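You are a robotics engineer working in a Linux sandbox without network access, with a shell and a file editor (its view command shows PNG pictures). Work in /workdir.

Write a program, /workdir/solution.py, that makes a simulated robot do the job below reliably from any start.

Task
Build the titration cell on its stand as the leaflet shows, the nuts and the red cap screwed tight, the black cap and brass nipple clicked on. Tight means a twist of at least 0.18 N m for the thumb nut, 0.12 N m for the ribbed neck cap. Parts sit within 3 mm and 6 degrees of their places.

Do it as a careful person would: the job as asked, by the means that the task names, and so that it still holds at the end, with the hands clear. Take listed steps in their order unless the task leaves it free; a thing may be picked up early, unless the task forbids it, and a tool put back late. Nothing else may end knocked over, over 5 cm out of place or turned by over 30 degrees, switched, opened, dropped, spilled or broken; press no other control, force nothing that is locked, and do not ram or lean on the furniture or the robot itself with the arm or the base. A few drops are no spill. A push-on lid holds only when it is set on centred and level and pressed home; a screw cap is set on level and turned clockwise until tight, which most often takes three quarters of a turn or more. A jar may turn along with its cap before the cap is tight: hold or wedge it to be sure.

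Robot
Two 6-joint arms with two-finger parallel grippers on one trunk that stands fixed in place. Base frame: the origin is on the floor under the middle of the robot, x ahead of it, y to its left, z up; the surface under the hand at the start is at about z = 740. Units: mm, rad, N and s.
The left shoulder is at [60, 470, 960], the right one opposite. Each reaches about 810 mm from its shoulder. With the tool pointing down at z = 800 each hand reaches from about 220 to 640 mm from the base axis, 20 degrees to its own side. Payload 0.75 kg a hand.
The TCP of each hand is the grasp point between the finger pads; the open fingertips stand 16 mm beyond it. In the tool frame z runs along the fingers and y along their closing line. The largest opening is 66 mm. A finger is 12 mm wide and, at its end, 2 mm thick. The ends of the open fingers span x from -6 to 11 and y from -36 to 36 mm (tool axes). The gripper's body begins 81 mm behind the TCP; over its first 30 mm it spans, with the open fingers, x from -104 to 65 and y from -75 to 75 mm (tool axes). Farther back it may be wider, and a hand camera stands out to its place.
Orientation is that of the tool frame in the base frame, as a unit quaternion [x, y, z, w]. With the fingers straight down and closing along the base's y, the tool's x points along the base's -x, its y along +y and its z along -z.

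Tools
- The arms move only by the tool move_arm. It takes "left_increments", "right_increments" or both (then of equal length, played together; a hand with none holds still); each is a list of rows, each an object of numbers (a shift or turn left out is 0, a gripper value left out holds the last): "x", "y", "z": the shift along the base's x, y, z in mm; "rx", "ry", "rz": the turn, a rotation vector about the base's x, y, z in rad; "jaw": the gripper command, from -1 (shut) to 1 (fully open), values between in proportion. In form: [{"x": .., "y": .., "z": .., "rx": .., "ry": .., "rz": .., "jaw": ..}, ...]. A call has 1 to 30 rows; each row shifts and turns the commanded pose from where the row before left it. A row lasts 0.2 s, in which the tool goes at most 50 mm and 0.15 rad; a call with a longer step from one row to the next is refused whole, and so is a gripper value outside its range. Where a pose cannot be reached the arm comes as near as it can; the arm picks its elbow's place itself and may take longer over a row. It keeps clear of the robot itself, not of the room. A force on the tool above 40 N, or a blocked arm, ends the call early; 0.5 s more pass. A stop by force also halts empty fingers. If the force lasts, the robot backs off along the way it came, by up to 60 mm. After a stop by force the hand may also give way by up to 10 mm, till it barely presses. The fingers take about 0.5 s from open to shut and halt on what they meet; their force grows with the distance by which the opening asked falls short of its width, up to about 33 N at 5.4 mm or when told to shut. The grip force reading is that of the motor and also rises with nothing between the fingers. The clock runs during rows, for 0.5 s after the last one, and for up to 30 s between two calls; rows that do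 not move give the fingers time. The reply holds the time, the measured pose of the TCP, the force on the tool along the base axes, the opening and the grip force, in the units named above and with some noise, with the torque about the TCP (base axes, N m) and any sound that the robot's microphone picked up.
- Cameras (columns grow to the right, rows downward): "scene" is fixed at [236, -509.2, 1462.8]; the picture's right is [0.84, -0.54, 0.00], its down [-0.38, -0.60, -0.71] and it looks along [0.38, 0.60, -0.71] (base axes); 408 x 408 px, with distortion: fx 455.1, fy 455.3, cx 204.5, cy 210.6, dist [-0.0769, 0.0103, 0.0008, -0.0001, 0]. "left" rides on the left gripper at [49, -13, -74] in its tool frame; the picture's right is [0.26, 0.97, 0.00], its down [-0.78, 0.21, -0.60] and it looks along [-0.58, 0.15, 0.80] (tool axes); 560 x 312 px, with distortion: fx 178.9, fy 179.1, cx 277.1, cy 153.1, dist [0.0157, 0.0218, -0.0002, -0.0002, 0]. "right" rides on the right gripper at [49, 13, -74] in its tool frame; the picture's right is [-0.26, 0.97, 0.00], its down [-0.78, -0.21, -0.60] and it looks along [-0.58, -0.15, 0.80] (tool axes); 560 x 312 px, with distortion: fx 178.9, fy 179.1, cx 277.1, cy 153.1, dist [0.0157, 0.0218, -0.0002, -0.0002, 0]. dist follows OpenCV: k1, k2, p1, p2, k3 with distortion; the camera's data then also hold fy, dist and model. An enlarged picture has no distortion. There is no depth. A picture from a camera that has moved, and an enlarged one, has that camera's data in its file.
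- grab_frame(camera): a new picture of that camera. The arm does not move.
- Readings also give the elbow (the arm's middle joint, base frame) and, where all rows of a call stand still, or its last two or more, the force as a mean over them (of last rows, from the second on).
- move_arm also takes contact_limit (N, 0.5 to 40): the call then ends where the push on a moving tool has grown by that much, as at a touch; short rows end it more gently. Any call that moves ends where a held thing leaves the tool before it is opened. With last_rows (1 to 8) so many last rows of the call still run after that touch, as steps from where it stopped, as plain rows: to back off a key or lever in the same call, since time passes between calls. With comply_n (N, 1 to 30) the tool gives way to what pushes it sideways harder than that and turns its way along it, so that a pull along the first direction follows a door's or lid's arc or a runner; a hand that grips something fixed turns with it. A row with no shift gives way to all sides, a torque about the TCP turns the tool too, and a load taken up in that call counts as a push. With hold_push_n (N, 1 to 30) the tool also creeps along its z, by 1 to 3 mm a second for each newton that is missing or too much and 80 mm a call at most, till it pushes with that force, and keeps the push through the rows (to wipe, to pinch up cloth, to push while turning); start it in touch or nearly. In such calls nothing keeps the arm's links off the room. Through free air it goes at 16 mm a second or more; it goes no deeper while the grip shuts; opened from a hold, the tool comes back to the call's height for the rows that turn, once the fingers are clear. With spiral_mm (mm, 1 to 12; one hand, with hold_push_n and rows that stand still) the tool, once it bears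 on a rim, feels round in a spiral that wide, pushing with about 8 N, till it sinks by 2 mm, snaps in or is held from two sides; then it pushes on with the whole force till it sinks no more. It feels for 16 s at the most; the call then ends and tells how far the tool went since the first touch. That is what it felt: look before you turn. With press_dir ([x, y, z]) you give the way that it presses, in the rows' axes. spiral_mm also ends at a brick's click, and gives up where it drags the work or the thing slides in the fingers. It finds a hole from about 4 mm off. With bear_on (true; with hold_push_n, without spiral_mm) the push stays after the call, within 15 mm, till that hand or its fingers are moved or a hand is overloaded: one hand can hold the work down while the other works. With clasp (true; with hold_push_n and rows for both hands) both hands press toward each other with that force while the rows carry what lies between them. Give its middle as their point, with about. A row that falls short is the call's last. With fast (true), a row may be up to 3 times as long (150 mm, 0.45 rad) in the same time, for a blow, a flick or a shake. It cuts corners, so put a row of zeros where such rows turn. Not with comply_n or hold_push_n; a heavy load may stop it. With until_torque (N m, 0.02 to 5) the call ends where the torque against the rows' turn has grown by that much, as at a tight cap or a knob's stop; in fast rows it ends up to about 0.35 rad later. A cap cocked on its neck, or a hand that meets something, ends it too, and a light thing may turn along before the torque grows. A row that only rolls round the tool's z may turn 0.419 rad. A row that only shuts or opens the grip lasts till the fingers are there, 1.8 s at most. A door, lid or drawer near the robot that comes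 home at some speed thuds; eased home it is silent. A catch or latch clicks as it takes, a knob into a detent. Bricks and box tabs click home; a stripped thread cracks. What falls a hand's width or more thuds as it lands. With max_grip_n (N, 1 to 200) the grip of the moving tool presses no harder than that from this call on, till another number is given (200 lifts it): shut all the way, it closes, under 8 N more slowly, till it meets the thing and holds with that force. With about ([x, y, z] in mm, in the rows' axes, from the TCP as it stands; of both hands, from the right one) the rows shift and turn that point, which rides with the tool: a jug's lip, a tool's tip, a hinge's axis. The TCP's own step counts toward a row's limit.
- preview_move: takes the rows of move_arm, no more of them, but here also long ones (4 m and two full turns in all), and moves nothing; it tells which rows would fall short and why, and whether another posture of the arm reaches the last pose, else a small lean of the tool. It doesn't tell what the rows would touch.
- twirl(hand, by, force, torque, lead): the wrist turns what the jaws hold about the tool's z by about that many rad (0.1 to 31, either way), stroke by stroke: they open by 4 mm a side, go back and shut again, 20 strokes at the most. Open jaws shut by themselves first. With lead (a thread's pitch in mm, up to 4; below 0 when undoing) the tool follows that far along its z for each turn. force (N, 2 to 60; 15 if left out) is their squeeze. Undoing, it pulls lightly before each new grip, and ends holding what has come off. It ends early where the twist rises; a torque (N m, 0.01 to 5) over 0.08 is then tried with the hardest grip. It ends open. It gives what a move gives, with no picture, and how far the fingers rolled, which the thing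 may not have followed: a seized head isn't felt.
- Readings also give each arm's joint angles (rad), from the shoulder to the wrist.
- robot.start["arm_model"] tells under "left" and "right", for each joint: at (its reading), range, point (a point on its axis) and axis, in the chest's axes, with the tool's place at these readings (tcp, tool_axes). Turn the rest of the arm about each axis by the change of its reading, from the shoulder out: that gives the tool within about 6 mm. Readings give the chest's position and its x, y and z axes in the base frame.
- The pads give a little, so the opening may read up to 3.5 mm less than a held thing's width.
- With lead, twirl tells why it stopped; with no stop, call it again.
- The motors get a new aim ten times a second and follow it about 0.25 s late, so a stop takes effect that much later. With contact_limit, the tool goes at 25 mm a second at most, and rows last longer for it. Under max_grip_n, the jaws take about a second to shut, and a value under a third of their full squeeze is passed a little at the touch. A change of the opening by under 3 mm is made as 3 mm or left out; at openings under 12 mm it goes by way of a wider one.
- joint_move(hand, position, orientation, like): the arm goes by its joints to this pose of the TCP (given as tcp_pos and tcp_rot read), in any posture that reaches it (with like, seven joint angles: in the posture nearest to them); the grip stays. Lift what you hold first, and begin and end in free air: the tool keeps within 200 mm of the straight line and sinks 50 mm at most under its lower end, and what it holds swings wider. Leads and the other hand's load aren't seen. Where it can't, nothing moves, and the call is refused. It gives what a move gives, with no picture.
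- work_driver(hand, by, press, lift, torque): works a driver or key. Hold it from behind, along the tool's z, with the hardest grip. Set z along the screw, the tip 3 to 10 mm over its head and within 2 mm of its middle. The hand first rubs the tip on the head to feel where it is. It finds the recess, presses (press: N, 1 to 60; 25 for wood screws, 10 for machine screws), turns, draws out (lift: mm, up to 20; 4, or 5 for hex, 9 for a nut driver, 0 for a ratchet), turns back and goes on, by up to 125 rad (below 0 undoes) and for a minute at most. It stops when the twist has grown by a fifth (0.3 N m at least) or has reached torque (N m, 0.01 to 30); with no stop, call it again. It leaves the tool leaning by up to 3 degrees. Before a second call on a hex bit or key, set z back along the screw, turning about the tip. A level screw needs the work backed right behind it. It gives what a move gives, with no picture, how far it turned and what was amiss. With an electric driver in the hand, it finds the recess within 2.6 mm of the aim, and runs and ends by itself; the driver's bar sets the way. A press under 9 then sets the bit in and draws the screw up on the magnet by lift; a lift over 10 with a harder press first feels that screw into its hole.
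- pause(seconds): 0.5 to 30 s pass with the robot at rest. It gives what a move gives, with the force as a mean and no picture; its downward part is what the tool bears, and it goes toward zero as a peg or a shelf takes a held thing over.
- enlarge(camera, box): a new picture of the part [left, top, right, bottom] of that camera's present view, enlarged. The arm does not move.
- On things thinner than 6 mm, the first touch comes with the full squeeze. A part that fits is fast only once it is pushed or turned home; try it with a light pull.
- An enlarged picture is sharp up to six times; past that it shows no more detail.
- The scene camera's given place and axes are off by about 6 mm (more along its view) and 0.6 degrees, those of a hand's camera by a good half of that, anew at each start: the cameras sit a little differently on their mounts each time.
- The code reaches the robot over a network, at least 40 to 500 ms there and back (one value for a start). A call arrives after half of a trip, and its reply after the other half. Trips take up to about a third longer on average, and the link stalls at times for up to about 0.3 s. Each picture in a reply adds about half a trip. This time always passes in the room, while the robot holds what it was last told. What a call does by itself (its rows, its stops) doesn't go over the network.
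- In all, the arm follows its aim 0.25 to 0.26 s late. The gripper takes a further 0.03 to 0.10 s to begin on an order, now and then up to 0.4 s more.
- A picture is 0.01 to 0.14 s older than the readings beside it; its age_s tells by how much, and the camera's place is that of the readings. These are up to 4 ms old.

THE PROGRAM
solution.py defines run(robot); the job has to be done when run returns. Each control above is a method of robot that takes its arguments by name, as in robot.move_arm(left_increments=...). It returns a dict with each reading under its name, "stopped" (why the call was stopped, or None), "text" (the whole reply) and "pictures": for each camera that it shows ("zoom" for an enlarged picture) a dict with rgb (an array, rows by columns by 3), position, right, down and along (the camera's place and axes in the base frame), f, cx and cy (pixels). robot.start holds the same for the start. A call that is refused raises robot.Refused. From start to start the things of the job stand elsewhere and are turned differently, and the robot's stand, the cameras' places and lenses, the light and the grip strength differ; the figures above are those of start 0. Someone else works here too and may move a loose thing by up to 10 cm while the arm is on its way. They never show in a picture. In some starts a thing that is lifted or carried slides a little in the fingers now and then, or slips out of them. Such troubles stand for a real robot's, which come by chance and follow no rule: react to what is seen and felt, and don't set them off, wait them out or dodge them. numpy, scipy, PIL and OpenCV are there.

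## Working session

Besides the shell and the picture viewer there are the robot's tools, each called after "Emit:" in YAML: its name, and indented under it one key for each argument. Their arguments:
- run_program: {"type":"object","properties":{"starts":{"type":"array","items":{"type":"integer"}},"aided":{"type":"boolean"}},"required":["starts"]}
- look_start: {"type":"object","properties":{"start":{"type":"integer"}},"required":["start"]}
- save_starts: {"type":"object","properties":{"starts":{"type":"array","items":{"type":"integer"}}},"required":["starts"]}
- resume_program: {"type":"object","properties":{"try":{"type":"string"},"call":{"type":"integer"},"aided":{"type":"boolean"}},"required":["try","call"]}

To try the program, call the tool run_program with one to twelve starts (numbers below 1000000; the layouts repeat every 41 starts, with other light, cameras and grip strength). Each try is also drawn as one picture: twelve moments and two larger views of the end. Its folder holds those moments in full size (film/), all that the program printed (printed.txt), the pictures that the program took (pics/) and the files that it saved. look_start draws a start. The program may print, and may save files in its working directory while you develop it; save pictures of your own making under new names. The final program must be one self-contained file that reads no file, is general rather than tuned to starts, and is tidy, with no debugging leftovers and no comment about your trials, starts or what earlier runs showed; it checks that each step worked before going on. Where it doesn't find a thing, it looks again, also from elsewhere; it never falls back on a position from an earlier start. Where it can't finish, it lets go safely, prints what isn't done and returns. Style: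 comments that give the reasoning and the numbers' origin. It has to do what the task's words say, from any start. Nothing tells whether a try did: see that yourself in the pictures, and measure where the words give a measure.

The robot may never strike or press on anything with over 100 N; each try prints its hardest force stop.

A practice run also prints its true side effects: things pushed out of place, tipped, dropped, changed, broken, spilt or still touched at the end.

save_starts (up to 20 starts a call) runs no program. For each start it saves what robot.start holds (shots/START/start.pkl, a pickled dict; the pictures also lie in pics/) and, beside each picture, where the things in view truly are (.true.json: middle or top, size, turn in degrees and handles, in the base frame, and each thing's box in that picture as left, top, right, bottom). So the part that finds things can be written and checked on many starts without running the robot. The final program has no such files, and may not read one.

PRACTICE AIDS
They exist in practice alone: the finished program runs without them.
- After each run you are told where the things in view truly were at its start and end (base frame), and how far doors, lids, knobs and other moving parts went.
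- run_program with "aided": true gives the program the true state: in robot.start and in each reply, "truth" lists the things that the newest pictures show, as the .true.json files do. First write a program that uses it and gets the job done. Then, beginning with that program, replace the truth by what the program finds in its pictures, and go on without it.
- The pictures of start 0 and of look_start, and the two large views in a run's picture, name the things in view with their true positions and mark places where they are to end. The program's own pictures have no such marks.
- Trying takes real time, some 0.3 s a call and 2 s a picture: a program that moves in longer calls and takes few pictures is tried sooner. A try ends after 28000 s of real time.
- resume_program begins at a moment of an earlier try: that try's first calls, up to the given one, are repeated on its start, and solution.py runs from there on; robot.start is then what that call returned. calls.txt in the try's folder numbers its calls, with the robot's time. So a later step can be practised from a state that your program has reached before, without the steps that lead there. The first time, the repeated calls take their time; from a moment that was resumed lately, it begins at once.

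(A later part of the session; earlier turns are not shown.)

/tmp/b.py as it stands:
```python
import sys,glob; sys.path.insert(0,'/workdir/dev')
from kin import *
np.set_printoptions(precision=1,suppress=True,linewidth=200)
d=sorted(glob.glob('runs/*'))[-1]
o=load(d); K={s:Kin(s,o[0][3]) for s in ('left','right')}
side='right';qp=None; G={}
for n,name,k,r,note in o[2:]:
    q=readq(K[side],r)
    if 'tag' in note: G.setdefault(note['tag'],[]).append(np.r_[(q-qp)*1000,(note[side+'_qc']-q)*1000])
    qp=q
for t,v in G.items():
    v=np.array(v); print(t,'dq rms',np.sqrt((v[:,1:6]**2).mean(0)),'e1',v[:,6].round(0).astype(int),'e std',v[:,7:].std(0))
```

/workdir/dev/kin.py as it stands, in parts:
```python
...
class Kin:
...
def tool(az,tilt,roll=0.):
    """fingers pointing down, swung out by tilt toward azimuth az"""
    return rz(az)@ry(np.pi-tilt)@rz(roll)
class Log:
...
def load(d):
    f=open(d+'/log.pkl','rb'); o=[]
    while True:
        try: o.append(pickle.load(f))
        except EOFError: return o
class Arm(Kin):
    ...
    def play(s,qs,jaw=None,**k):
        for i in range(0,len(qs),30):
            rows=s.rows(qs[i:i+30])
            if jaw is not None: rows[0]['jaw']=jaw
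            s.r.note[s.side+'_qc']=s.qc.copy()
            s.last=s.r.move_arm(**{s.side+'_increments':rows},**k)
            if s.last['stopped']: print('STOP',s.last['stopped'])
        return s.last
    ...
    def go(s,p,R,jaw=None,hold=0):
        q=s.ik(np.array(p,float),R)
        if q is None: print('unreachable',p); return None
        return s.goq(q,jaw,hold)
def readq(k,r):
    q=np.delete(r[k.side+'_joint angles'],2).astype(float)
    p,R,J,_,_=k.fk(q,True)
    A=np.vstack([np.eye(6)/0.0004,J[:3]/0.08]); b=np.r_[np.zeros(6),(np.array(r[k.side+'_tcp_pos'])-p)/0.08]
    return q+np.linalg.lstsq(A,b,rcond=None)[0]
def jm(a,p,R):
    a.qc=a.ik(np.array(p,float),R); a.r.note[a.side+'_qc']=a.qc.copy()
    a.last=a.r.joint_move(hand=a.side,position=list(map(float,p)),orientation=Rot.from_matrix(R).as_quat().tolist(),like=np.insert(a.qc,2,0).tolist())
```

```bash
cd /workdir; python3 /tmp/b.py | sed 's/   */ /g'
```

```text
(0.0001, 1) dq rms [0.3 0.6 0. 0.7 0.3] e1 [1 1 1 2 2 1 1 1 1 1 1 1 1 1 0 0] e std [0.9 1.3 0.1 1.6 0.4]
(0.0003, 1) dq rms [0.4 0.5 0.5 0.3 0. ] e1 [1 1 1 1 1 2 2 2 1 1 1 0 1 0 0 0] e std [0.8 0.9 1. 0.2 0. ]
(0.001, 1) dq rms [0.3 0.6 2.1 0.9 3.2] e1 [ 1 2 2 3 3 3 2 3 2 1 0 0 -1 -2 -2 -1] e std [0.7 0.9 2. 1.4 3.4]
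(0.003, 1) dq rms [0.3 0.7 3.1 1. 3.3] e1 [ 2 2 3 1 1 -1 0 1 -2 -5 -5 -4 -2 -2 -4 -3] e std [0.2 0.9 4.2 1.6 3.4]
(0.01, 1) dq rms [0.4 2.5 4. 2.5 5.5] e1 [ 3 2 0 -1 4 2 -5 -3 -1 3 -2 -2 2 3 -2 -4] e std [0.7 3.9 3.9 3. 4.1]
(0.03, 1) dq rms [0.7 5.4 4.2 4.2 6.3] e1 [ 2 3 -2 0 0 2 -3 -2 2 2 -3 -2 -2 -3 -5 -4] e std [0.5 5.3 3.6 4.4 4.2]
(0.0001, 10) dq rms [0.7 5.8 5.8 3.4 6.5] e1 [-3 -2 -1 0 1 0 1 2 1 0 0 -1 -2 -3 -2 -2] e std [ 2.6 12.7 6.3 6.8 6.2]
(0.0003, 10) dq rms [0.4 3.7 3.6 3. 6.1] e1 [-1 1 0 0 -2 1 -1 -1 -3 -3 -3 -1 -1 -2 -1 0] e std [0.9 7.8 5.6 4.9 5.4]
(0.001, 10) dq rms [0.6 2.2 3.1 2.2 2.7] e1 [ 4 3 -3 -3 3 1 -3 -4 5 5 -3 -2 4 3 -4 -4] e std [1.3 2.3 3.2 2.7 2.5]
(0.003, 10) dq rms [0.5 2.9 5.3 3.4 8.1] e1 [ 2 2 -3 -2 0 0 -3 -4 1 3 -2 -4 1 1 -2 -1] e std [0.6 2.2 4.1 2.4 6.2]
(0.001, 10, 'limit') dq rms [0.2 1.5 5.4 5.6 3.7] e1 [ 4 5 -2 -3 4 4 -1 0 2 4 -1 -3 3 4 2 -4] e std [0.1 1.9 4.3 3.9 2.8]
(0.01, 1, 'limit') dq rms [0.3 3.2 3.4 4.5 4.5] e1 [-1 -1 -5 -3 3 3 -4 -2 4 1 -4 -4 3 -1 -3 -3] e std [0.2 4.6 3.3 4.3 3.3]
```

```bash
cd /workdir; cat >> /tmp/b.py <<'EOF'
for t,v in G.items():
    v=np.array(v); print(t,'mean',v[:,7:].mean(0))
for t in [(0.0001,10),(0.0003,10),(0.001,10),(0.03,1)]:
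    print(t); print(np.array(G[t])[:,7:].T.round(0).astype(int))
EOF
python3 /tmp/b.py | tail -36| sed 's/   */ /g'
```

```text
(0.0001, 1) mean [-13.3 -9.3 -1.8 -1.6 -0.6]
(0.0003, 1) mean [-16.3 -6.1 -0.8 -1.4 0.2]
(0.001, 1) mean [-19. -4.1 -1.4 -1.8 2.5]
(0.003, 1) mean [-20.3 -7.9 2.5 1. -0.9]
(0.01, 1) mean [-21.7 -1.9 1.4 -6.4 0.7]
(0.03, 1) mean [-23.2 -4.6 1.9 -4.7 -0.7]
(0.0001, 10) mean [-18.9 -21.6 -0.6 0.9 3.9]
(0.0003, 10) mean [-17. -16.1 -0.3 -2.4 2.4]
(0.001, 10) mean [-20.1 -3. 1.9 -6.9 1.3]
(0.003, 10) mean [-23.4 -2.3 3.8 -5.9 -0.6]
(0.001, 10, 'limit') mean [-23.6 -3.6 -1.4 -5.4 3.6]
(0.01, 1, 'limit') mean [-23.9 -4.2 2.9 -4.5 -1.5]
(0.0001, 10)
[[-23 -23 -22 -22 -21 -21 -20 -18 -17 -17 -17 -16 -16 -17 -17 -17]
 [ -2 -6 -8 -23 -28 -34 -35 -37 -37 -36 -29 -25 -22 -15 -5 -3]
 [ 5 7 7 -2 0 1 1 -11 -13 -14 1 1 1 0 -2 5]
 [ -5 -6 -6 4 7 8 9 9 9 9 3 -1 -1 -4 -9 -11]
 [ -1 -5 -5 7 4 0 0 13 14 16 2 2 4 4 7 -3]]
(0.0003, 10)
[[-18 -18 -18 -18 -18 -17 -17 -17 -16 -16 -16 -16 -16 -16 -17 -17]
 [ -4 -7 -7 -15 -20 -24 -24 -24 -24 -23 -23 -22 -20 -13 -8 -2]
 [ 8 5 8 5 8 0 3 -2 -6 -2 -6 -6 -7 -4 -6 -6]
 [ -6 -5 -5 -3 -1 2 1 2 2 2 1 1 2 -7 -10 -14]
 [ -7 0 -7 0 -7 4 -1 6 11 4 7 4 9 2 4 7]]
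(0.001, 10)
[[-18 -18 -18 -18 -20 -20 -20 -20 -20 -20 -21 -21 -21 -22 -22 -22]
 [ 0 -2 -7 -7 -5 -5 -4 -3 -3 -3 1 -3 -2 -1 -2 -3]
 [ -2 0 1 1 3 7 7 0 -4 -2 0 1 3 3 7 3]
 [-14 -8 -3 -3 -3 -5 -5 -7 -8 -8 -11 -8 -7 -7 -7 -5]
 [ 4 0 0 2 0 -3 -1 -1 6 4 4 4 0 0 -1 -1]]
(0.03, 1)
[[-23 -24 -23 -23 -24 -23 -24 -22 -23 -24 -23 -22 -23 -24 -23 -23]
 [ 0 0 0 0 1 -1 -1 -14 -13 -1 0 -10 -10 -10 -11 -3]
 [ 0 1 3 0 7 -4 -4 -2 1 0 3 0 7 8 5 3]
 [ -8 -8 -8 -8 -11 -9 -9 2 -4 -9 -5 0 -1 2 3 -3]
 [ 0 -1 0 7 -7 0 4 0 0 0 -3 6 -7 -8 -5 0]]
```

```bash
cd /workdir; cat > solution.py <<'EOF'
import sys; sys.path.insert(0,'/workdir/dev')
from kin import *
def run(robot):
    r=Log(robot); L=Arm(r,'left'); R=Arm(r,'right')
    jm(L,[350,330,1000],tool(-0.5,0))
    jm(R,[60+550,-470,1060],tool(0,0.75))
    r.pause(seconds=10)
    for ax,st,n in [('y',0.3,30),('z',-0.3,30),('rz',0.002,24)]:
        r.note['tag']=ax
        for i in range(n): r.move_arm(right_increments=[{ax:st}]+[{}]*3)
    r.note['tag']='jm'
    for i in range(24):
        jm(R,[60+550,-470+10+0.3*i,1060],tool(0,0.75))
    r.note['tag']='jm2'
    for i in range(24):
        jm(R,[60+550,-470+10*(i%2),1060],tool(0,0.75))
    r.note['tag']='mv2'
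    for i in range(24):
        r.move_arm(right_increments=[{'y':-10+20*(i%2)}]+[{}]*3)
EOF
cat > /tmp/b.py <<'EOF'
import sys,glob; sys.path.insert(0,'/workdir/dev')
from kin import *
np.set_printoptions(precision=1,suppress=True,linewidth=250)
d=sorted(glob.glob('runs/*'))[-1]
o=load(d); K={s:Kin(s,o[0][3]) for s in ('left','right')}
side='right';qp=None; G={}
for n,name,k,r,note in o[2:]:
    q=readq(K[side],r)
    if 'tag' in note: G.setdefault(note['tag'],[]).append(np.r_[q*1000,r['right_tcp_pos'],r.get('right_mean force',r['right_ft_force'])])
for t,v in G.items():
    v=np.array(v); v[:,:9]-=v[0,:9]; print(t)
    for j,nm in enumerate('q1 q2 q3 q4 q5 q6 x y z fx fy fz'.split()):
        if j<6: print(nm,' '.join('%d'%round(x) for x in v[:,j]))
        elif nm=='y' or (nm=='fy' and t=='y') or (nm=='fz' and t=='z'): print(nm,' '.join('%.1f'%x for x in v[:,j]))
EOF
```

```text
(no output)
```

Emit:
run_program:
  starts: [1]

```text
start 1: the program ran to its end; ended at 244 s after 159 calls; force stops 0; side effects: none; picture: runs/008_start1/film.png
truly, at the start (base frame, mm): cell stand middle [447.0, 98.0, 813.0], turned -92.0 degrees; cell cup middle [583.0, 144.0, 777.0], turned -68.0 degrees; cell gasket middle [412.0, 250.0, 745.0], turned -103.0 degrees; cell head middle [463.0, 417.0, 754.0], turned -85.0 degrees; spacer middle [475.0, -70.0, 784.0], turned -107.0 degrees; spacer middle [460.0, -123.0, 784.0], turned -107.0 degrees; small stir bar middle [444.0, -176.0, 756.0], turned -107.0 degrees; joint sleeve middle [422.0, -55.0, 754.0], turned -107.0 degrees; joint sleeve middle [407.0, -108.0, 754.0], turned -107.0 degrees; joint sleeve middle [391.0, -160.0, 754.0], turned -107.0 degrees; septum plug middle [376.0, -213.0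, 751.0], turned -107.0 degrees; generator electrode middle [644.0, -132.0, 806.0], turned -105.0 degrees; indicator electrode middle [618.0, -228.0, 810.0], turned -105.0 degrees; gas inlet middle [657.0, -84.0, 807.0], turned -105.0 degrees; bead tube middle [631.0, -180.0, 848.0], turned -105.0 degrees; vent stopper middle [428.0, -229.0, 754.0], turned -107.0 degrees
truly, at the end (base frame, mm): cell stand middle [447.0, 98.0, 813.0], turned -92.0 degrees; cell cup middle [583.0, 144.0, 777.0], turned -68.0 degrees; cell gasket middle [412.0, 250.0, 745.0], turned -103.0 degrees; cell head middle [463.0, 417.0, 754.0], turned -85.0 degrees; spacer middle [475.0, -70.0, 784.0], turned -107.0 degrees; spacer middle [460.0, -123.0, 784.0], turned -107.0 degrees; small stir bar middle [444.0, -176.0, 756.0], turned -107.0 degrees; joint sleeve middle [422.0, -55.0, 754.0], turned -107.0 degrees; joint sleeve middle [407.0, -108.0, 754.0], turned -107.0 degrees; joint sleeve middle [391.0, -160.0, 754.0], turned -107.0 degrees; septum plug middle [376.0, -213.0, 751.0], turned -107.0 degrees; generator electrode middle [644.0, -132.0, 806.0], turned -105.0 degrees; indicator electrode middle [618.0, -228.0, 810.0], turned -105.0 degrees; gas inlet middle [657.0, -84.0, 807.0], turned -105.0 degrees; bead tube middle [631.0, -180.0, 848.0], turned -105.0 degrees; vent stopper middle [428.0, -229.0, 754.0], turned -107.0 degrees
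```

```bash
cd /workdir; python3 /tmp/b.py
```

```text
y
q1 0 0 0 0 0 0 0 1 1 2 2 5 5 5 6 7 10 10 10 10 10 13 13 13 13 14 14 16 16 16
q2 0 -1 -2 -2 -2 -3 -3 -3 -4 -5 -5 -5 -5 -6 -6 -7 -7 -7 -7 -8 -8 -8 -8 -8 -8 -9 -9 -9 -9 -9
q3 0 0 1 -1 0 1 1 2 2 2 2 1 0 1 0 1 0 0 0 0 -1 -1 -1 -2 -3 -3 -3 -2 -2 -3
q4 0 0 0 0 -2 -2 -2 -3 -3 -3 -5 -7 -7 -7 -9 -9 -12 -12 -12 -12 -12 -16 -16 -16 -16 -16 -16 -19 -19 -19
q5 0 0 0 1 0 -1 -1 -1 -1 -1 -1 -1 -1 -1 -1 -1 -1 -1 0 -1 -1 0 0 0 0 0 0 0 0 0
q6 0 0 0 0 0 0 0 2 2 4 4 9 9 9 11 11 14 14 14 16 16 19 19 19 19 19 19 25 25 25
y 0.0 -0.1 -0.1 -0.1 -0.1 0.0 0.0 0.2 0.4 0.5 0.7 1.8 2.0 2.1 2.3 2.5 3.9 4.0 4.1 3.9 4.0 4.9 5.0 5.1 5.3 5.4 5.5 6.4 6.5 6.6
fy 0.2 0.3 -0.0 -0.2 -0.0 -0.1 -0.1 -0.3 -0.6 -0.1 -0.1 -0.2 0.0 -0.2 -0.5 -0.1 -0.2 -0.2 -0.3 -0.4 -0.4 -0.3 -0.5 -0.3 -0.1 -0.2 -0.2 -0.3 -0.5 -0.3
z
q1 0 1 1 1 1 1 1 2 2 2 2 2 2 2 3 3 3 3 2 2 2 2 3 3 3 3 3 3 2 2
q2 0 0 -1 -1 -1 -1 -1 -1 -1 -1 -1 -2 -2 -2 -2 -2 -2 -2 -2 -2 -2 -2 -2 -2 -2 -2 -2 -2 -2 -3
q3 0 0 1 2 2 3 4 4 6 6 6 7 8 9 9 9 11 12 13 14 14 15 16 18 22 23 24 25 25 26
q4 0 -2 -2 -2 -2 -2 -2 -2 -3 -3 -3 -3 -3 -3 -3 -3 -3 -3 -3 -3 -3 -3 -3 -3 -3 -3 -3 -3 -3 -3
q5 0 0 0 -1 0 -1 -3 -3 -5 -5 -5 -5 -8 -9 -10 -10 -15 -15 -15 -15 -15 -18 -19 -21 -24 -24 -24 -24 -26 -26
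q6 0 0 0 0 0 0 0 0 2 2 2 2 2 2 2 2 4 4 4 4 4 4 4 5 5 5 5 5 5 5
y 0.0 0.1 0.2 0.3 0.4 0.5 0.5 0.6 0.6 0.5 0.6 0.6 0.7 0.7 1.2 1.2 1.2 1.2 0.9 0.9 0.8 0.9 0.9 1.0 1.0 1.0 1.0 1.0 0.9 0.9
fz -1.3 1.0 1.4 0.9 0.6 0.4 1.0 1.2 1.9 0.8 0.7 0.6 1.4 0.1 1.0 0.8 2.0 1.6 1.2 1.2 0.8 0.7 1.7 1.6 1.7 1.4 0.6 0.7 1.4 1.2
rz
q1 0 -1 -1 -1 -2 -1 -3 -3 -3 -3 -4 -4 -4 -5 -6 -7 -8 -8 -8 -8 -8 -9 -9 -9
q2 0 -1 -1 -1 -1 -1 -1 -1 -1 0 0 0 0 0 0 0 0 0 0 0 0 0 -1 0
q3 0 2 2 2 2 3 3 2 1 0 0 0 1 1 2 2 2 2 2 2 3 3 3 3
q4 0 8 8 8 10 8 19 19 19 19 27 27 26 29 29 40 41 41 41 41 50 51 50 50
q5 0 -2 -2 -2 -2 -2 -2 -2 -2 -2 -3 -3 -3 -3 -5 -5 -5 -5 -5 -5 -5 -5 -7 -7
q6 0 -15 -15 -17 -17 -17 -33 -33 -33 -33 -47 -47 -47 -50 -50 -68 -69 -69 -69 -69 -83 -85 -85 -85
y 0.0 0.8 0.7 0.4 0.3 0.3 0.8 0.7 0.8 0.8 1.4 1.4 1.3 0.9 0.7 1.1 0.9 0.8 0.7 0.7 1.9 1.7 1.6 1.5
jm
q1 0 1 2 2 2 3 4 6 6 6 8 8 8 11 11 11 11 14 14 14 14 15 17 17
q2 0 0 0 0 0 0 0 0 0 0 0 0 0 -1 -1 -1 -1 0 0 0 0 0 0 0
q3 0 -3 -4 -4 -5 -6 -7 -7 -8 -8 -8 -8 -8 -8 -8 -9 -9 -9 -9 -9 -9 -9 -10 -10
q4 0 -5 -5 -5 -5 -7 -7 -9 -9 -9 -10 -10 -10 -14 -14 -14 -14 -17 -17 -17 -17 -17 -19 -19
q5 0 3 3 3 5 5 5 5 5 4 5 5 5 5 7 7 7 6 6 6 7 6 7 7
q6 0 5 7 7 7 8 8 10 10 10 15 15 15 17 17 17 17 22 22 22 22 24 28 28
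y 0.0 -0.1 0.4 0.5 0.5 0.9 1.5 2.0 2.1 2.2 3.1 3.1 3.2 4.1 4.3 4.4 4.4 5.6 5.7 5.7 5.8 5.9 6.6 6.7
jm2
q1 0 14 -4 14 -4 14 -4 13 -4 15 -3 13 -4 14 -3 14 -4 14 -3 14 -4 13 -4 13
q2 0 0 -1 0 -1 0 -1 0 -1 -1 -1 -1 -1 0 -1 -1 -2 -1 -1 -1 -1 -1 -1 -1
q3 0 1 1 1 2 1 3 1 3 2 3 3 4 3 4 4 4 4 4 4 4 4 4 4
q4 0 -7 12 -7 10 -7 12 -7 12 -9 10 -7 12 -7 10 -7 12 -7 10 -7 12 -7 12 -7
q5 0 -2 -2 -1 -2 -2 -3 -2 -3 -3 -3 -3 -4 -3 -4 -4 -4 -4 -5 -5 -4 -4 -4 -5
q6 0 19 -12 19 -11 19 -12 17 -12 21 -11 17 -11 19 -11 17 -12 19 -11 19 -12 17 -11 17
y 0.0 6.7 -0.8 6.6 -0.7 6.6 -1.0 6.3 -1.0 7.0 -0.3 6.3 -0.8 6.6 -0.6 6.5 -1.0 6.6 -0.6 6.6 -1.0 6.4 -0.7 6.3
mv2
q1 0 15 -2 14 -2 18 -1 16 -1 18 0 20 -1 16 -3 20 -1 16 -3 15 -3 15 -4 16
q2 0 0 -1 0 -1 -1 -1 -2 -2 -1 -2 -1 -2 -1 -2 -2 -2 -2 -2 -2 -2 -2 -1 -1
q3 0 0 2 1 2 2 2 2 2 5 6 6 6 5 7 5 2 -1 0 0 0 -1 -2 -2
q4 0 -19 2 -16 2 -21 0 -19 0 -21 0 -23 0 -19 2 -23 0 -19 2 -17 2 -17 3 -19
q5 0 0 -1 0 0 0 0 0 0 -2 -3 -4 -4 -4 -6 -4 -2 0 -2 -2 -2 -1 -2 -2
q6 0 26 -4 22 -5 28 -4 28 -2 29 -2 33 -4 26 -4 33 -2 26 -5 24 -5 24 -7 26
y 0.0 6.0 -0.9 5.4 -0.9 6.9 -0.6 6.4 -0.5 6.9 -0.3 7.8 -0.7 6.4 -1.3 7.8 -0.4 6.4 -1.3 5.9 -1.4 6.0 -1.8 6.4
```

```bash
cd /workdir; cat >> dev/kin.py <<'EOF'
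def campose(k,r):
    p=np.array(r[k.side+'_tcp_pos']); R=Rot.from_quat(r[k.side+'_tcp_rot']).as_matrix()
    s=k.s
    C=np.array([[-0.2567*s,0.9665,0],[-0.7752,-0.2059*s,-0.5973],[-0.5773,-0.1533*s,0.802]])
    return p+R@np.array([49,13*s,-73.7]), C@R.T
def zoom(arm,P,rad,cam=None):
    r=arm.r
    if cam=='scene':
        p=r.start['pictures']['scene']; c=p['position']; C=np.array([p['right'],p['down'],p['along']]); asp=1
    else:
        cam=arm.side; p=r.start['pictures'][cam]; c,C=campose(arm,arm.last); asp=560/312
    v=C@(np.array(P)-c); x=v[:2]/v[2]; r2=x@x; x=x*(1+p['dist'][0]*r2+p['dist'][1]*r2*r2)
    u=p['f']*x+[p['cx'],p['cy']]; h=p['f']*rad/v[2]
    try: return r.enlarge(camera=cam,box=[float(u[0]-h*asp),float(u[1]-h),float(u[0]+h*asp),float(u[1]+h)])['pictures']['zoom']
    except r.Refused as e: print('refused',e)
def truth(r):
    T={}
    for t in r.start['truth']: T.setdefault(t['name'],[]).append(t)
    return T
EOF
cat > dev/mont.py <<'EOF'
import sys,glob
from PIL import Image, ImageDraw
def mont(fs,cols=3,scale=1.0,out='/tmp/m.png'):
    ims=[Image.open(f).convert('RGB') if isinstance(f,str) else Image.fromarray(f) for f in fs]
    w=int(max(i.width for i in ims)*scale); h=int(max(i.height for i in ims)*scale)
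    W=Image.new('RGB',(w*cols,h*((len(ims)+cols-1)//cols)))
    for k,(i,f) in enumerate(zip(ims,fs)):
        i=i.resize((int(i.width*scale),int(i.height*scale)),Image.LANCZOS)
        if isinstance(f,str): ImageDraw.Draw(i).text((2,2),f.split('/')[-1][:-4],fill=(255,255,0))
        W.paste(i,((k%cols)*w,(k//cols)*h))
    W.save(out)
if __name__=='__main__':
    d=sys.argv[1]
    if d=='last': d=sorted(glob.glob('/workdir/runs/*'))[-1]
    fs=sorted(glob.glob(d+'/pics/*.png'),key=lambda f:int(f.split('/')[-1].split('_')[0]))
    sel=sys.argv[2]
    if ':' in sel: a,b=map(int,sel.split(':')); fs=[f for f in fs if a<=int(f.split('/')[-1].split('_')[0])<=b]
    else: n=list(map(int,sel.split(','))); fs=[f for f in fs if int(f.split('/')[-1].split('_')[0]) in n]
    mont(fs,int(sys.argv[3]) if len(sys.argv)>3 else 3,float(sys.argv[4]) if len(sys.argv)>4 else 1)
EOF
cat > solution.py <<'EOF'
import sys; sys.path.insert(0,'/workdir/dev')
from kin import *
def run(robot):
    r=Log(robot); L=Arm(r,'left'); R=Arm(r,'right')
    jm(L,[350,330,1000],tool(-0.5,0))
    jm(R,[350,-300,1000],tool(0.5,0))
    for jaw in (1,0,-0.5,-1):
        R.play([R.qc]*3,jaw=jaw); r.grab_frame(camera='right')
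    R.play([R.qc]*3,jaw=1)
    R.go([430,-200,830],tool(0.7,0.7)); r.grab_frame(camera='right')
    zoom(R,[459,-168,754],30)
    R.go([430,-200,900],tool(0.7,0.7)); R.go([440,-190,900],tool(0.7,0.7,2.9)); R.go([440,-190,850],tool(0.7,0.7,2.9)); r.grab_frame(camera='right')
    zoom(R,[459,-168,754],30)
    R.go([440,-190,950],tool(0.7,0.7,2.9));R.go([440,-190,950],tool(0.7,0.7,0));
    R.go([380,-20,1000],tool(0.95,0,0))
    L.go([310,50,1000],tool(-0.95,0.6,0)); r.grab_frame(camera='left')
    zoom(L,[380,-20,1040],90)
    zoom(L,[380,-20,1060],110,'scene')
    R.go([380,-20,1000],tool(0.95,0,1.57))
    zoom(L,[380,-20,1040],90)
    zoom(L,[380,-20,1060],110,'scene')
EOF
```

```text
(no output)
```

Emit:
run_program:
  starts: [0]

```text
start 0: the program ran to its end; ended at 45 s after 29 calls; force stops 0; side effects: none; picture: runs/009_start0/film.png
truly, at the start (base frame, mm): cell stand middle [466.0, 80.0, 813.0], turned -92.0 degrees; cell cup middle [625.0, 138.0, 777.0], turned -81.0 degrees; cell gasket middle [417.0, 219.0, 745.0], turned -93.0 degrees; cell head middle [359.0, 355.0, 754.0], turned -86.0 degrees; spacer middle [514.0, -58.0, 784.0], turned -90.0 degrees; spacer middle [514.0, -113.0, 784.0], turned -90.0 degrees; small stir bar middle [514.0, -168.0, 756.0], turned -90.0 degrees; joint sleeve middle [459.0, -58.0, 754.0], turned -90.0 degrees; joint sleeve middle [459.0, -113.0, 754.0], turned -90.0 degrees; joint sleeve middle [459.0, -168.0, 754.0], turned -90.0 degrees; septum plug middle [459.0, -223.0, 751.0], turned -90.0 degrees; generator electrode middle [653.0, -80.0, 806.0], turned -90.0 degrees; indicator electrode middle [653.0, -180.0, 810.0], turned -90.0 degrees; gas inlet middle [653.0, -30.0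, 807.0], turned -90.0 degrees; bead tube middle [653.0, -130.0, 848.0], turned -90.0 degrees; vent stopper middle [514.0, -223.0, 754.0], turned -90.0 degrees
truly, at the end (base frame, mm): cell stand middle [466.0, 80.0, 813.0], turned -92.0 degrees; cell cup middle [625.0, 138.0, 777.0], turned -81.0 degrees; cell gasket middle [417.0, 219.0, 745.0], turned -93.0 degrees; cell head middle [359.0, 355.0, 754.0], turned -86.0 degrees; spacer middle [514.0, -58.0, 784.0], turned -90.0 degrees; spacer middle [514.0, -113.0, 784.0], turned -90.0 degrees; small stir bar middle [514.0, -168.0, 756.0], turned -90.0 degrees; joint sleeve middle [459.0, -58.0, 754.0], turned -90.0 degrees; joint sleeve middle [459.0, -113.0, 754.0], turned -90.0 degrees; joint sleeve middle [459.0, -168.0, 754.0], turned -90.0 degrees; septum plug middle [459.0, -223.0, 751.0], turned -90.0 degrees; generator electrode middle [653.0, -80.0, 806.0], turned -90.0 degrees; indicator electrode middle [653.0, -180.0, 810.0], turned -90.0 degrees; gas inlet middle [653.0, -30.0, 807.0], turned -90.0 degrees; bead tube middle [653.0, -130.0, 848.0], turned -90.0 degrees; vent stopper middle [514.0, -223.0, 754.0], turned -90.0 degrees
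refused 331.9074101803738 is not a number from 0 to 312
refused 331.9074101803738 is not a number from 0 to 312
```

```bash
cd /workdir; python3 dev/mont.py last 1:100 3
```

```text
(no output)
```

View /tmp/m.png

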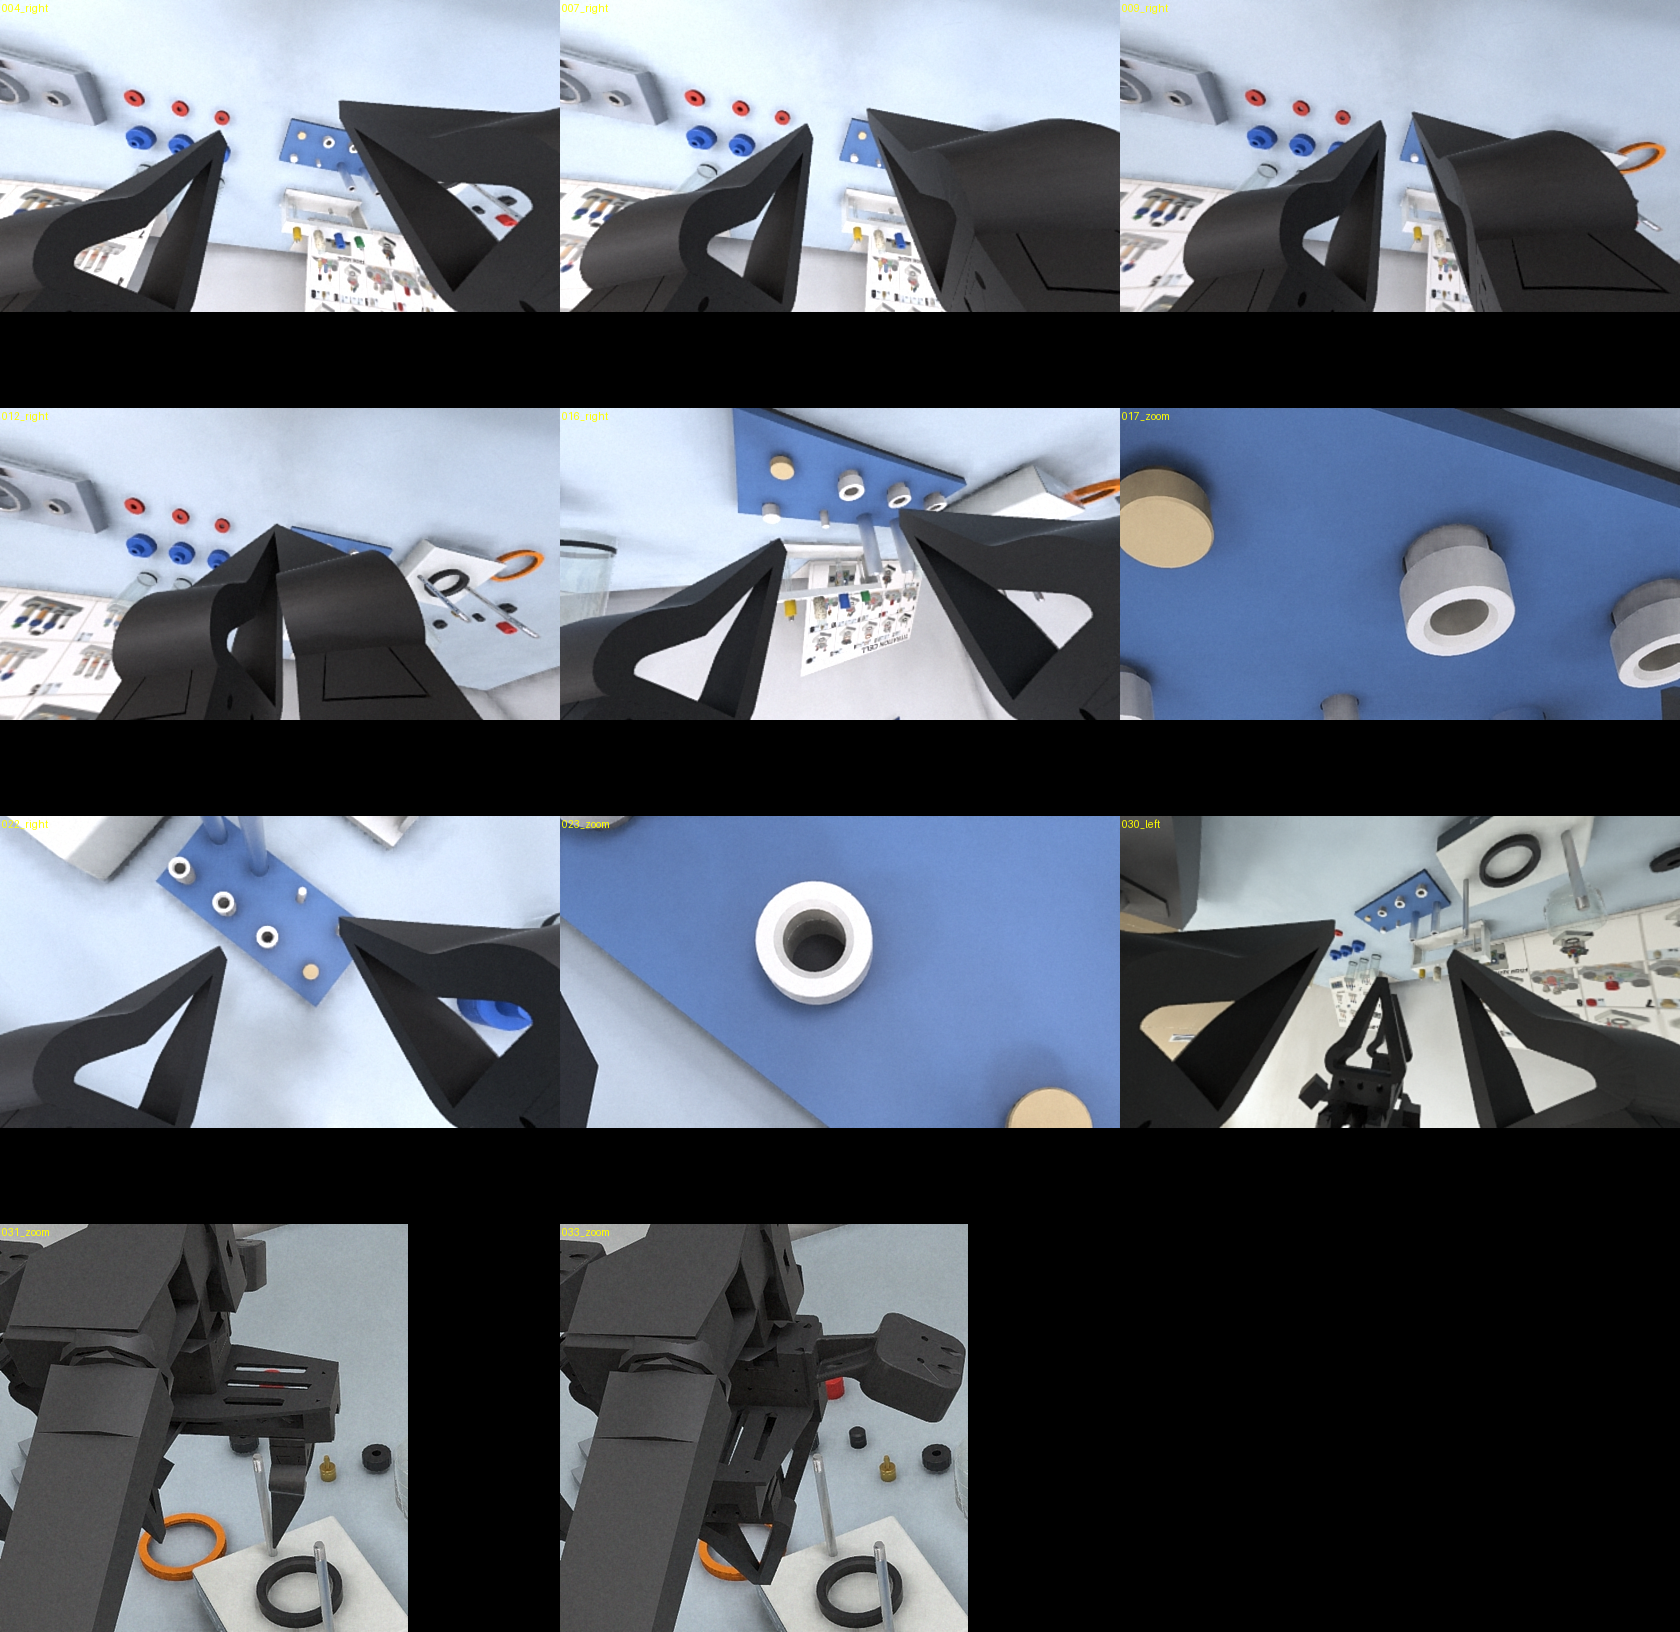

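```bash
cd /workdir; python3 - <<'EOF'
import re
s=open('dev/kin.py').read()
s=s.replace("""    try: return r.enlarge(camera=cam,box=[float(u[0]-h*asp),float(u[1]-h),float(u[0]+h*asp),float(u[1]+h)])['pictures']['zoom']""",
"""    H,W=p['rgb'].shape[:2]; h=min(h,H/2); u=np.clip(u,[h*asp,h],[W-h*asp,H-h])
    try: return r.enlarge(camera=cam,box=[max(0,float(u[0]-h*asp)),max(0,float(u[1]-h)),min(W,float(u[0]+h*asp)),min(H,float(u[1]+h))])['pictures']['zoom']""")
s+='''
def viewpose(arm,P,tilt,dist,daz=0.,roll=0.,off=-0.5):
    """TCP pose from which the hand camera sees P at dist, off (tan) above the picture's middle"""
    P=np.array(P,float); az=np.arctan2(*(P-arm.S)[1::-1])+daz; R=tool(az,tilt,roll); s=arm.s
    C=np.array([[-0.2567*s,0.9665,0],[-0.7752,-0.2059*s,-0.5973],[-0.5773,-0.1533*s,0.802]])
    d=C.T@np.array([0,off,1.]); d/=np.linalg.norm(d)
    return P-R@(np.array([49,13*s,-73.7])+d*dist),R
def view(arm,P,tilt,dist,rad,daz=0.,roll=0.,off=-0.5,wide=False):
    p,R=viewpose(arm,P,tilt,dist,daz,roll,off)
    if arm.go(p+[0,0,6],R,hold=2) is None: return
    if wide: arm.r.grab_frame(camera=arm.side)
    return zoom(arm,P,rad)
'''
open('dev/kin.py','w').write(s)
EOF
cat > solution.py <<'EOF'
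import sys; sys.path.insert(0,'/workdir/dev')
from kin import *
def run(robot):
    r=Log(robot); L=Arm(r,'left'); R=Arm(r,'right')
    jm(L,[350,330,1000],tool(-0.5,0))
    jm(R,[350,-300,1000],tool(0.5,0))
    view(L,[359,355,750],0,190,45)
    view(L,[359,355,750],0.7,170,42)
    view(L,[359,355,750],1.1,150,38,off=-0.65)
    L.go([350,330,950],tool(-0.5,0.3))
    view(L,[417,219,745],0.3,160,28)
    view(L,[417,219,745],1.0,150,25,off=-0.6)
    L.go([400,300,930],tool(-0.5,0.3))
    view(L,[617,226,748],0.7,140,20)
    view(L,[522,317,748],0.7,140,20)
    view(L,[560,260,748],0.7,140,25)
    view(L,[580,310,748],0.7,140,25)
    view(L,[600,400,748],0.7,160,30)
    view(L,[625,138,777],0.7,190,55,daz=-0.0)
    L.go([400,300,990],tool(-0.5,0.3))
    view(L,[466,80,790],0.3,290,80,wide=True)
    view(L,[470,137,880],0.6,130,20,off=-0.4)
    L.go([350,330,1000],tool(-0.5,0))
    view(R,[459,-168,754],0.9,130,17,off=-0.55)
    view(R,[459,-223,751],0.9,130,15,off=-0.55)
    view(R,[514,-223,754],0.9,130,17,off=-0.55)
    view(R,[514,-168,756],0.7,140,17,off=-0.55)
    R.go([400,-200,920],tool(0.5,0.7))
    view(R,[514,-113,820],0.7,120,16)
    R.go([500,-200,920],tool(0.5,0.7))
    for P in ([653,-180,845],[653,-130,855],[653,-80,845],[653,-30,845]):
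        view(R,P,0.8,140,28)
EOF
```

```text
(no output)
```

Emit:
run_program:
  starts: [0]

```text
start 0: the program ran to its end; ended at 80 s after 55 calls; force stops 0; side effects: none; picture: runs/010_start0/film.png
truly, at the start (base frame, mm): cell stand middle [466.0, 80.0, 813.0], turned -92.0 degrees; cell cup middle [625.0, 138.0, 777.0], turned -81.0 degrees; cell gasket middle [417.0, 219.0, 745.0], turned -93.0 degrees; cell head middle [359.0, 355.0, 754.0], turned -86.0 degrees; spacer middle [514.0, -58.0, 784.0], turned -90.0 degrees; spacer middle [514.0, -113.0, 784.0], turned -90.0 degrees; small stir bar middle [514.0, -168.0, 756.0], turned -90.0 degrees; joint sleeve middle [459.0, -58.0, 754.0], turned -90.0 degrees; joint sleeve middle [459.0, -113.0, 754.0], turned -90.0 degrees; joint sleeve middle [459.0, -168.0, 754.0], turned -90.0 degrees; septum plug middle [459.0, -223.0, 751.0], turned -90.0 degrees; generator electrode middle [653.0, -80.0, 806.0], turned -90.0 degrees; indicator electrode middle [653.0, -180.0, 810.0], turned -90.0 degrees; gas inlet middle [653.0, -30.0, 807.0], turned -90.0 degrees; bead tube middle [653.0, -130.0, 848.0], turned -90.0 degrees; vent stopper middle [514.0, -223.0, 754.0], turned -90.0 degrees
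truly, at the end (base frame, mm): cell stand middle [465.0, 16.0, 813.0], turned -92.0 degrees; cell cup middle [625.0, 138.0, 777.0], turned -81.0 degrees; cell gasket middle [417.0, 219.0, 745.0], turned -93.0 degrees; cell head middle [359.0, 355.0, 754.0], turned -86.0 degrees; spacer middle [519.0, -89.0, 784.0], turned -95.0 degrees; spacer middle [517.0, -144.0, 784.0], turned -92.0 degrees; small stir bar middle [515.0, -196.0, 756.0], turned -91.0 degrees; joint sleeve middle [461.0, -141.0, 754.0], turned -93.0 degrees; joint sleeve middle [458.0, -196.0, 754.0], turned -93.0 degrees; septum plug middle [456.0, -251.0, 751.0], turned -92.0 degrees; generator electrode middle [653.0, -80.0, 806.0], turned -90.0 degrees; indicator electrode middle [653.0, -180.0, 810.0], turned -90.0 degrees; gas inlet middle [653.0, -30.0, 807.0], turned -90.0 degrees; bead tube middle [653.0, -130.0, 848.0], turned -90.0 degrees; vent stopper middle [511.0, -254.0, 754.0], turned -92.0 degrees; thumb nut middle [617.0, 226.0, 748.0], turned -121.0 degrees
refused 367.94284733847746 is not a number from 0 to 312
refused 388.23141386612815 is not a number from 0 to 312
refused 409.49885017735267 is not a number from 0 to 312
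refused 384.14000910471583 is not a number from 0 to 312
refused 405.1952146365054 is not a number from 0 to 312
refused 755.9939693696475 is not a number from 0 to 560
refused 765.1005351630151 is not a number from 0 to 560
refused 618.4476722169403 is not a number from 0 to 560
```

```bash
cd /workdir; python3 dev/mont.py last 1:100 3
```

```text
(no output)
```

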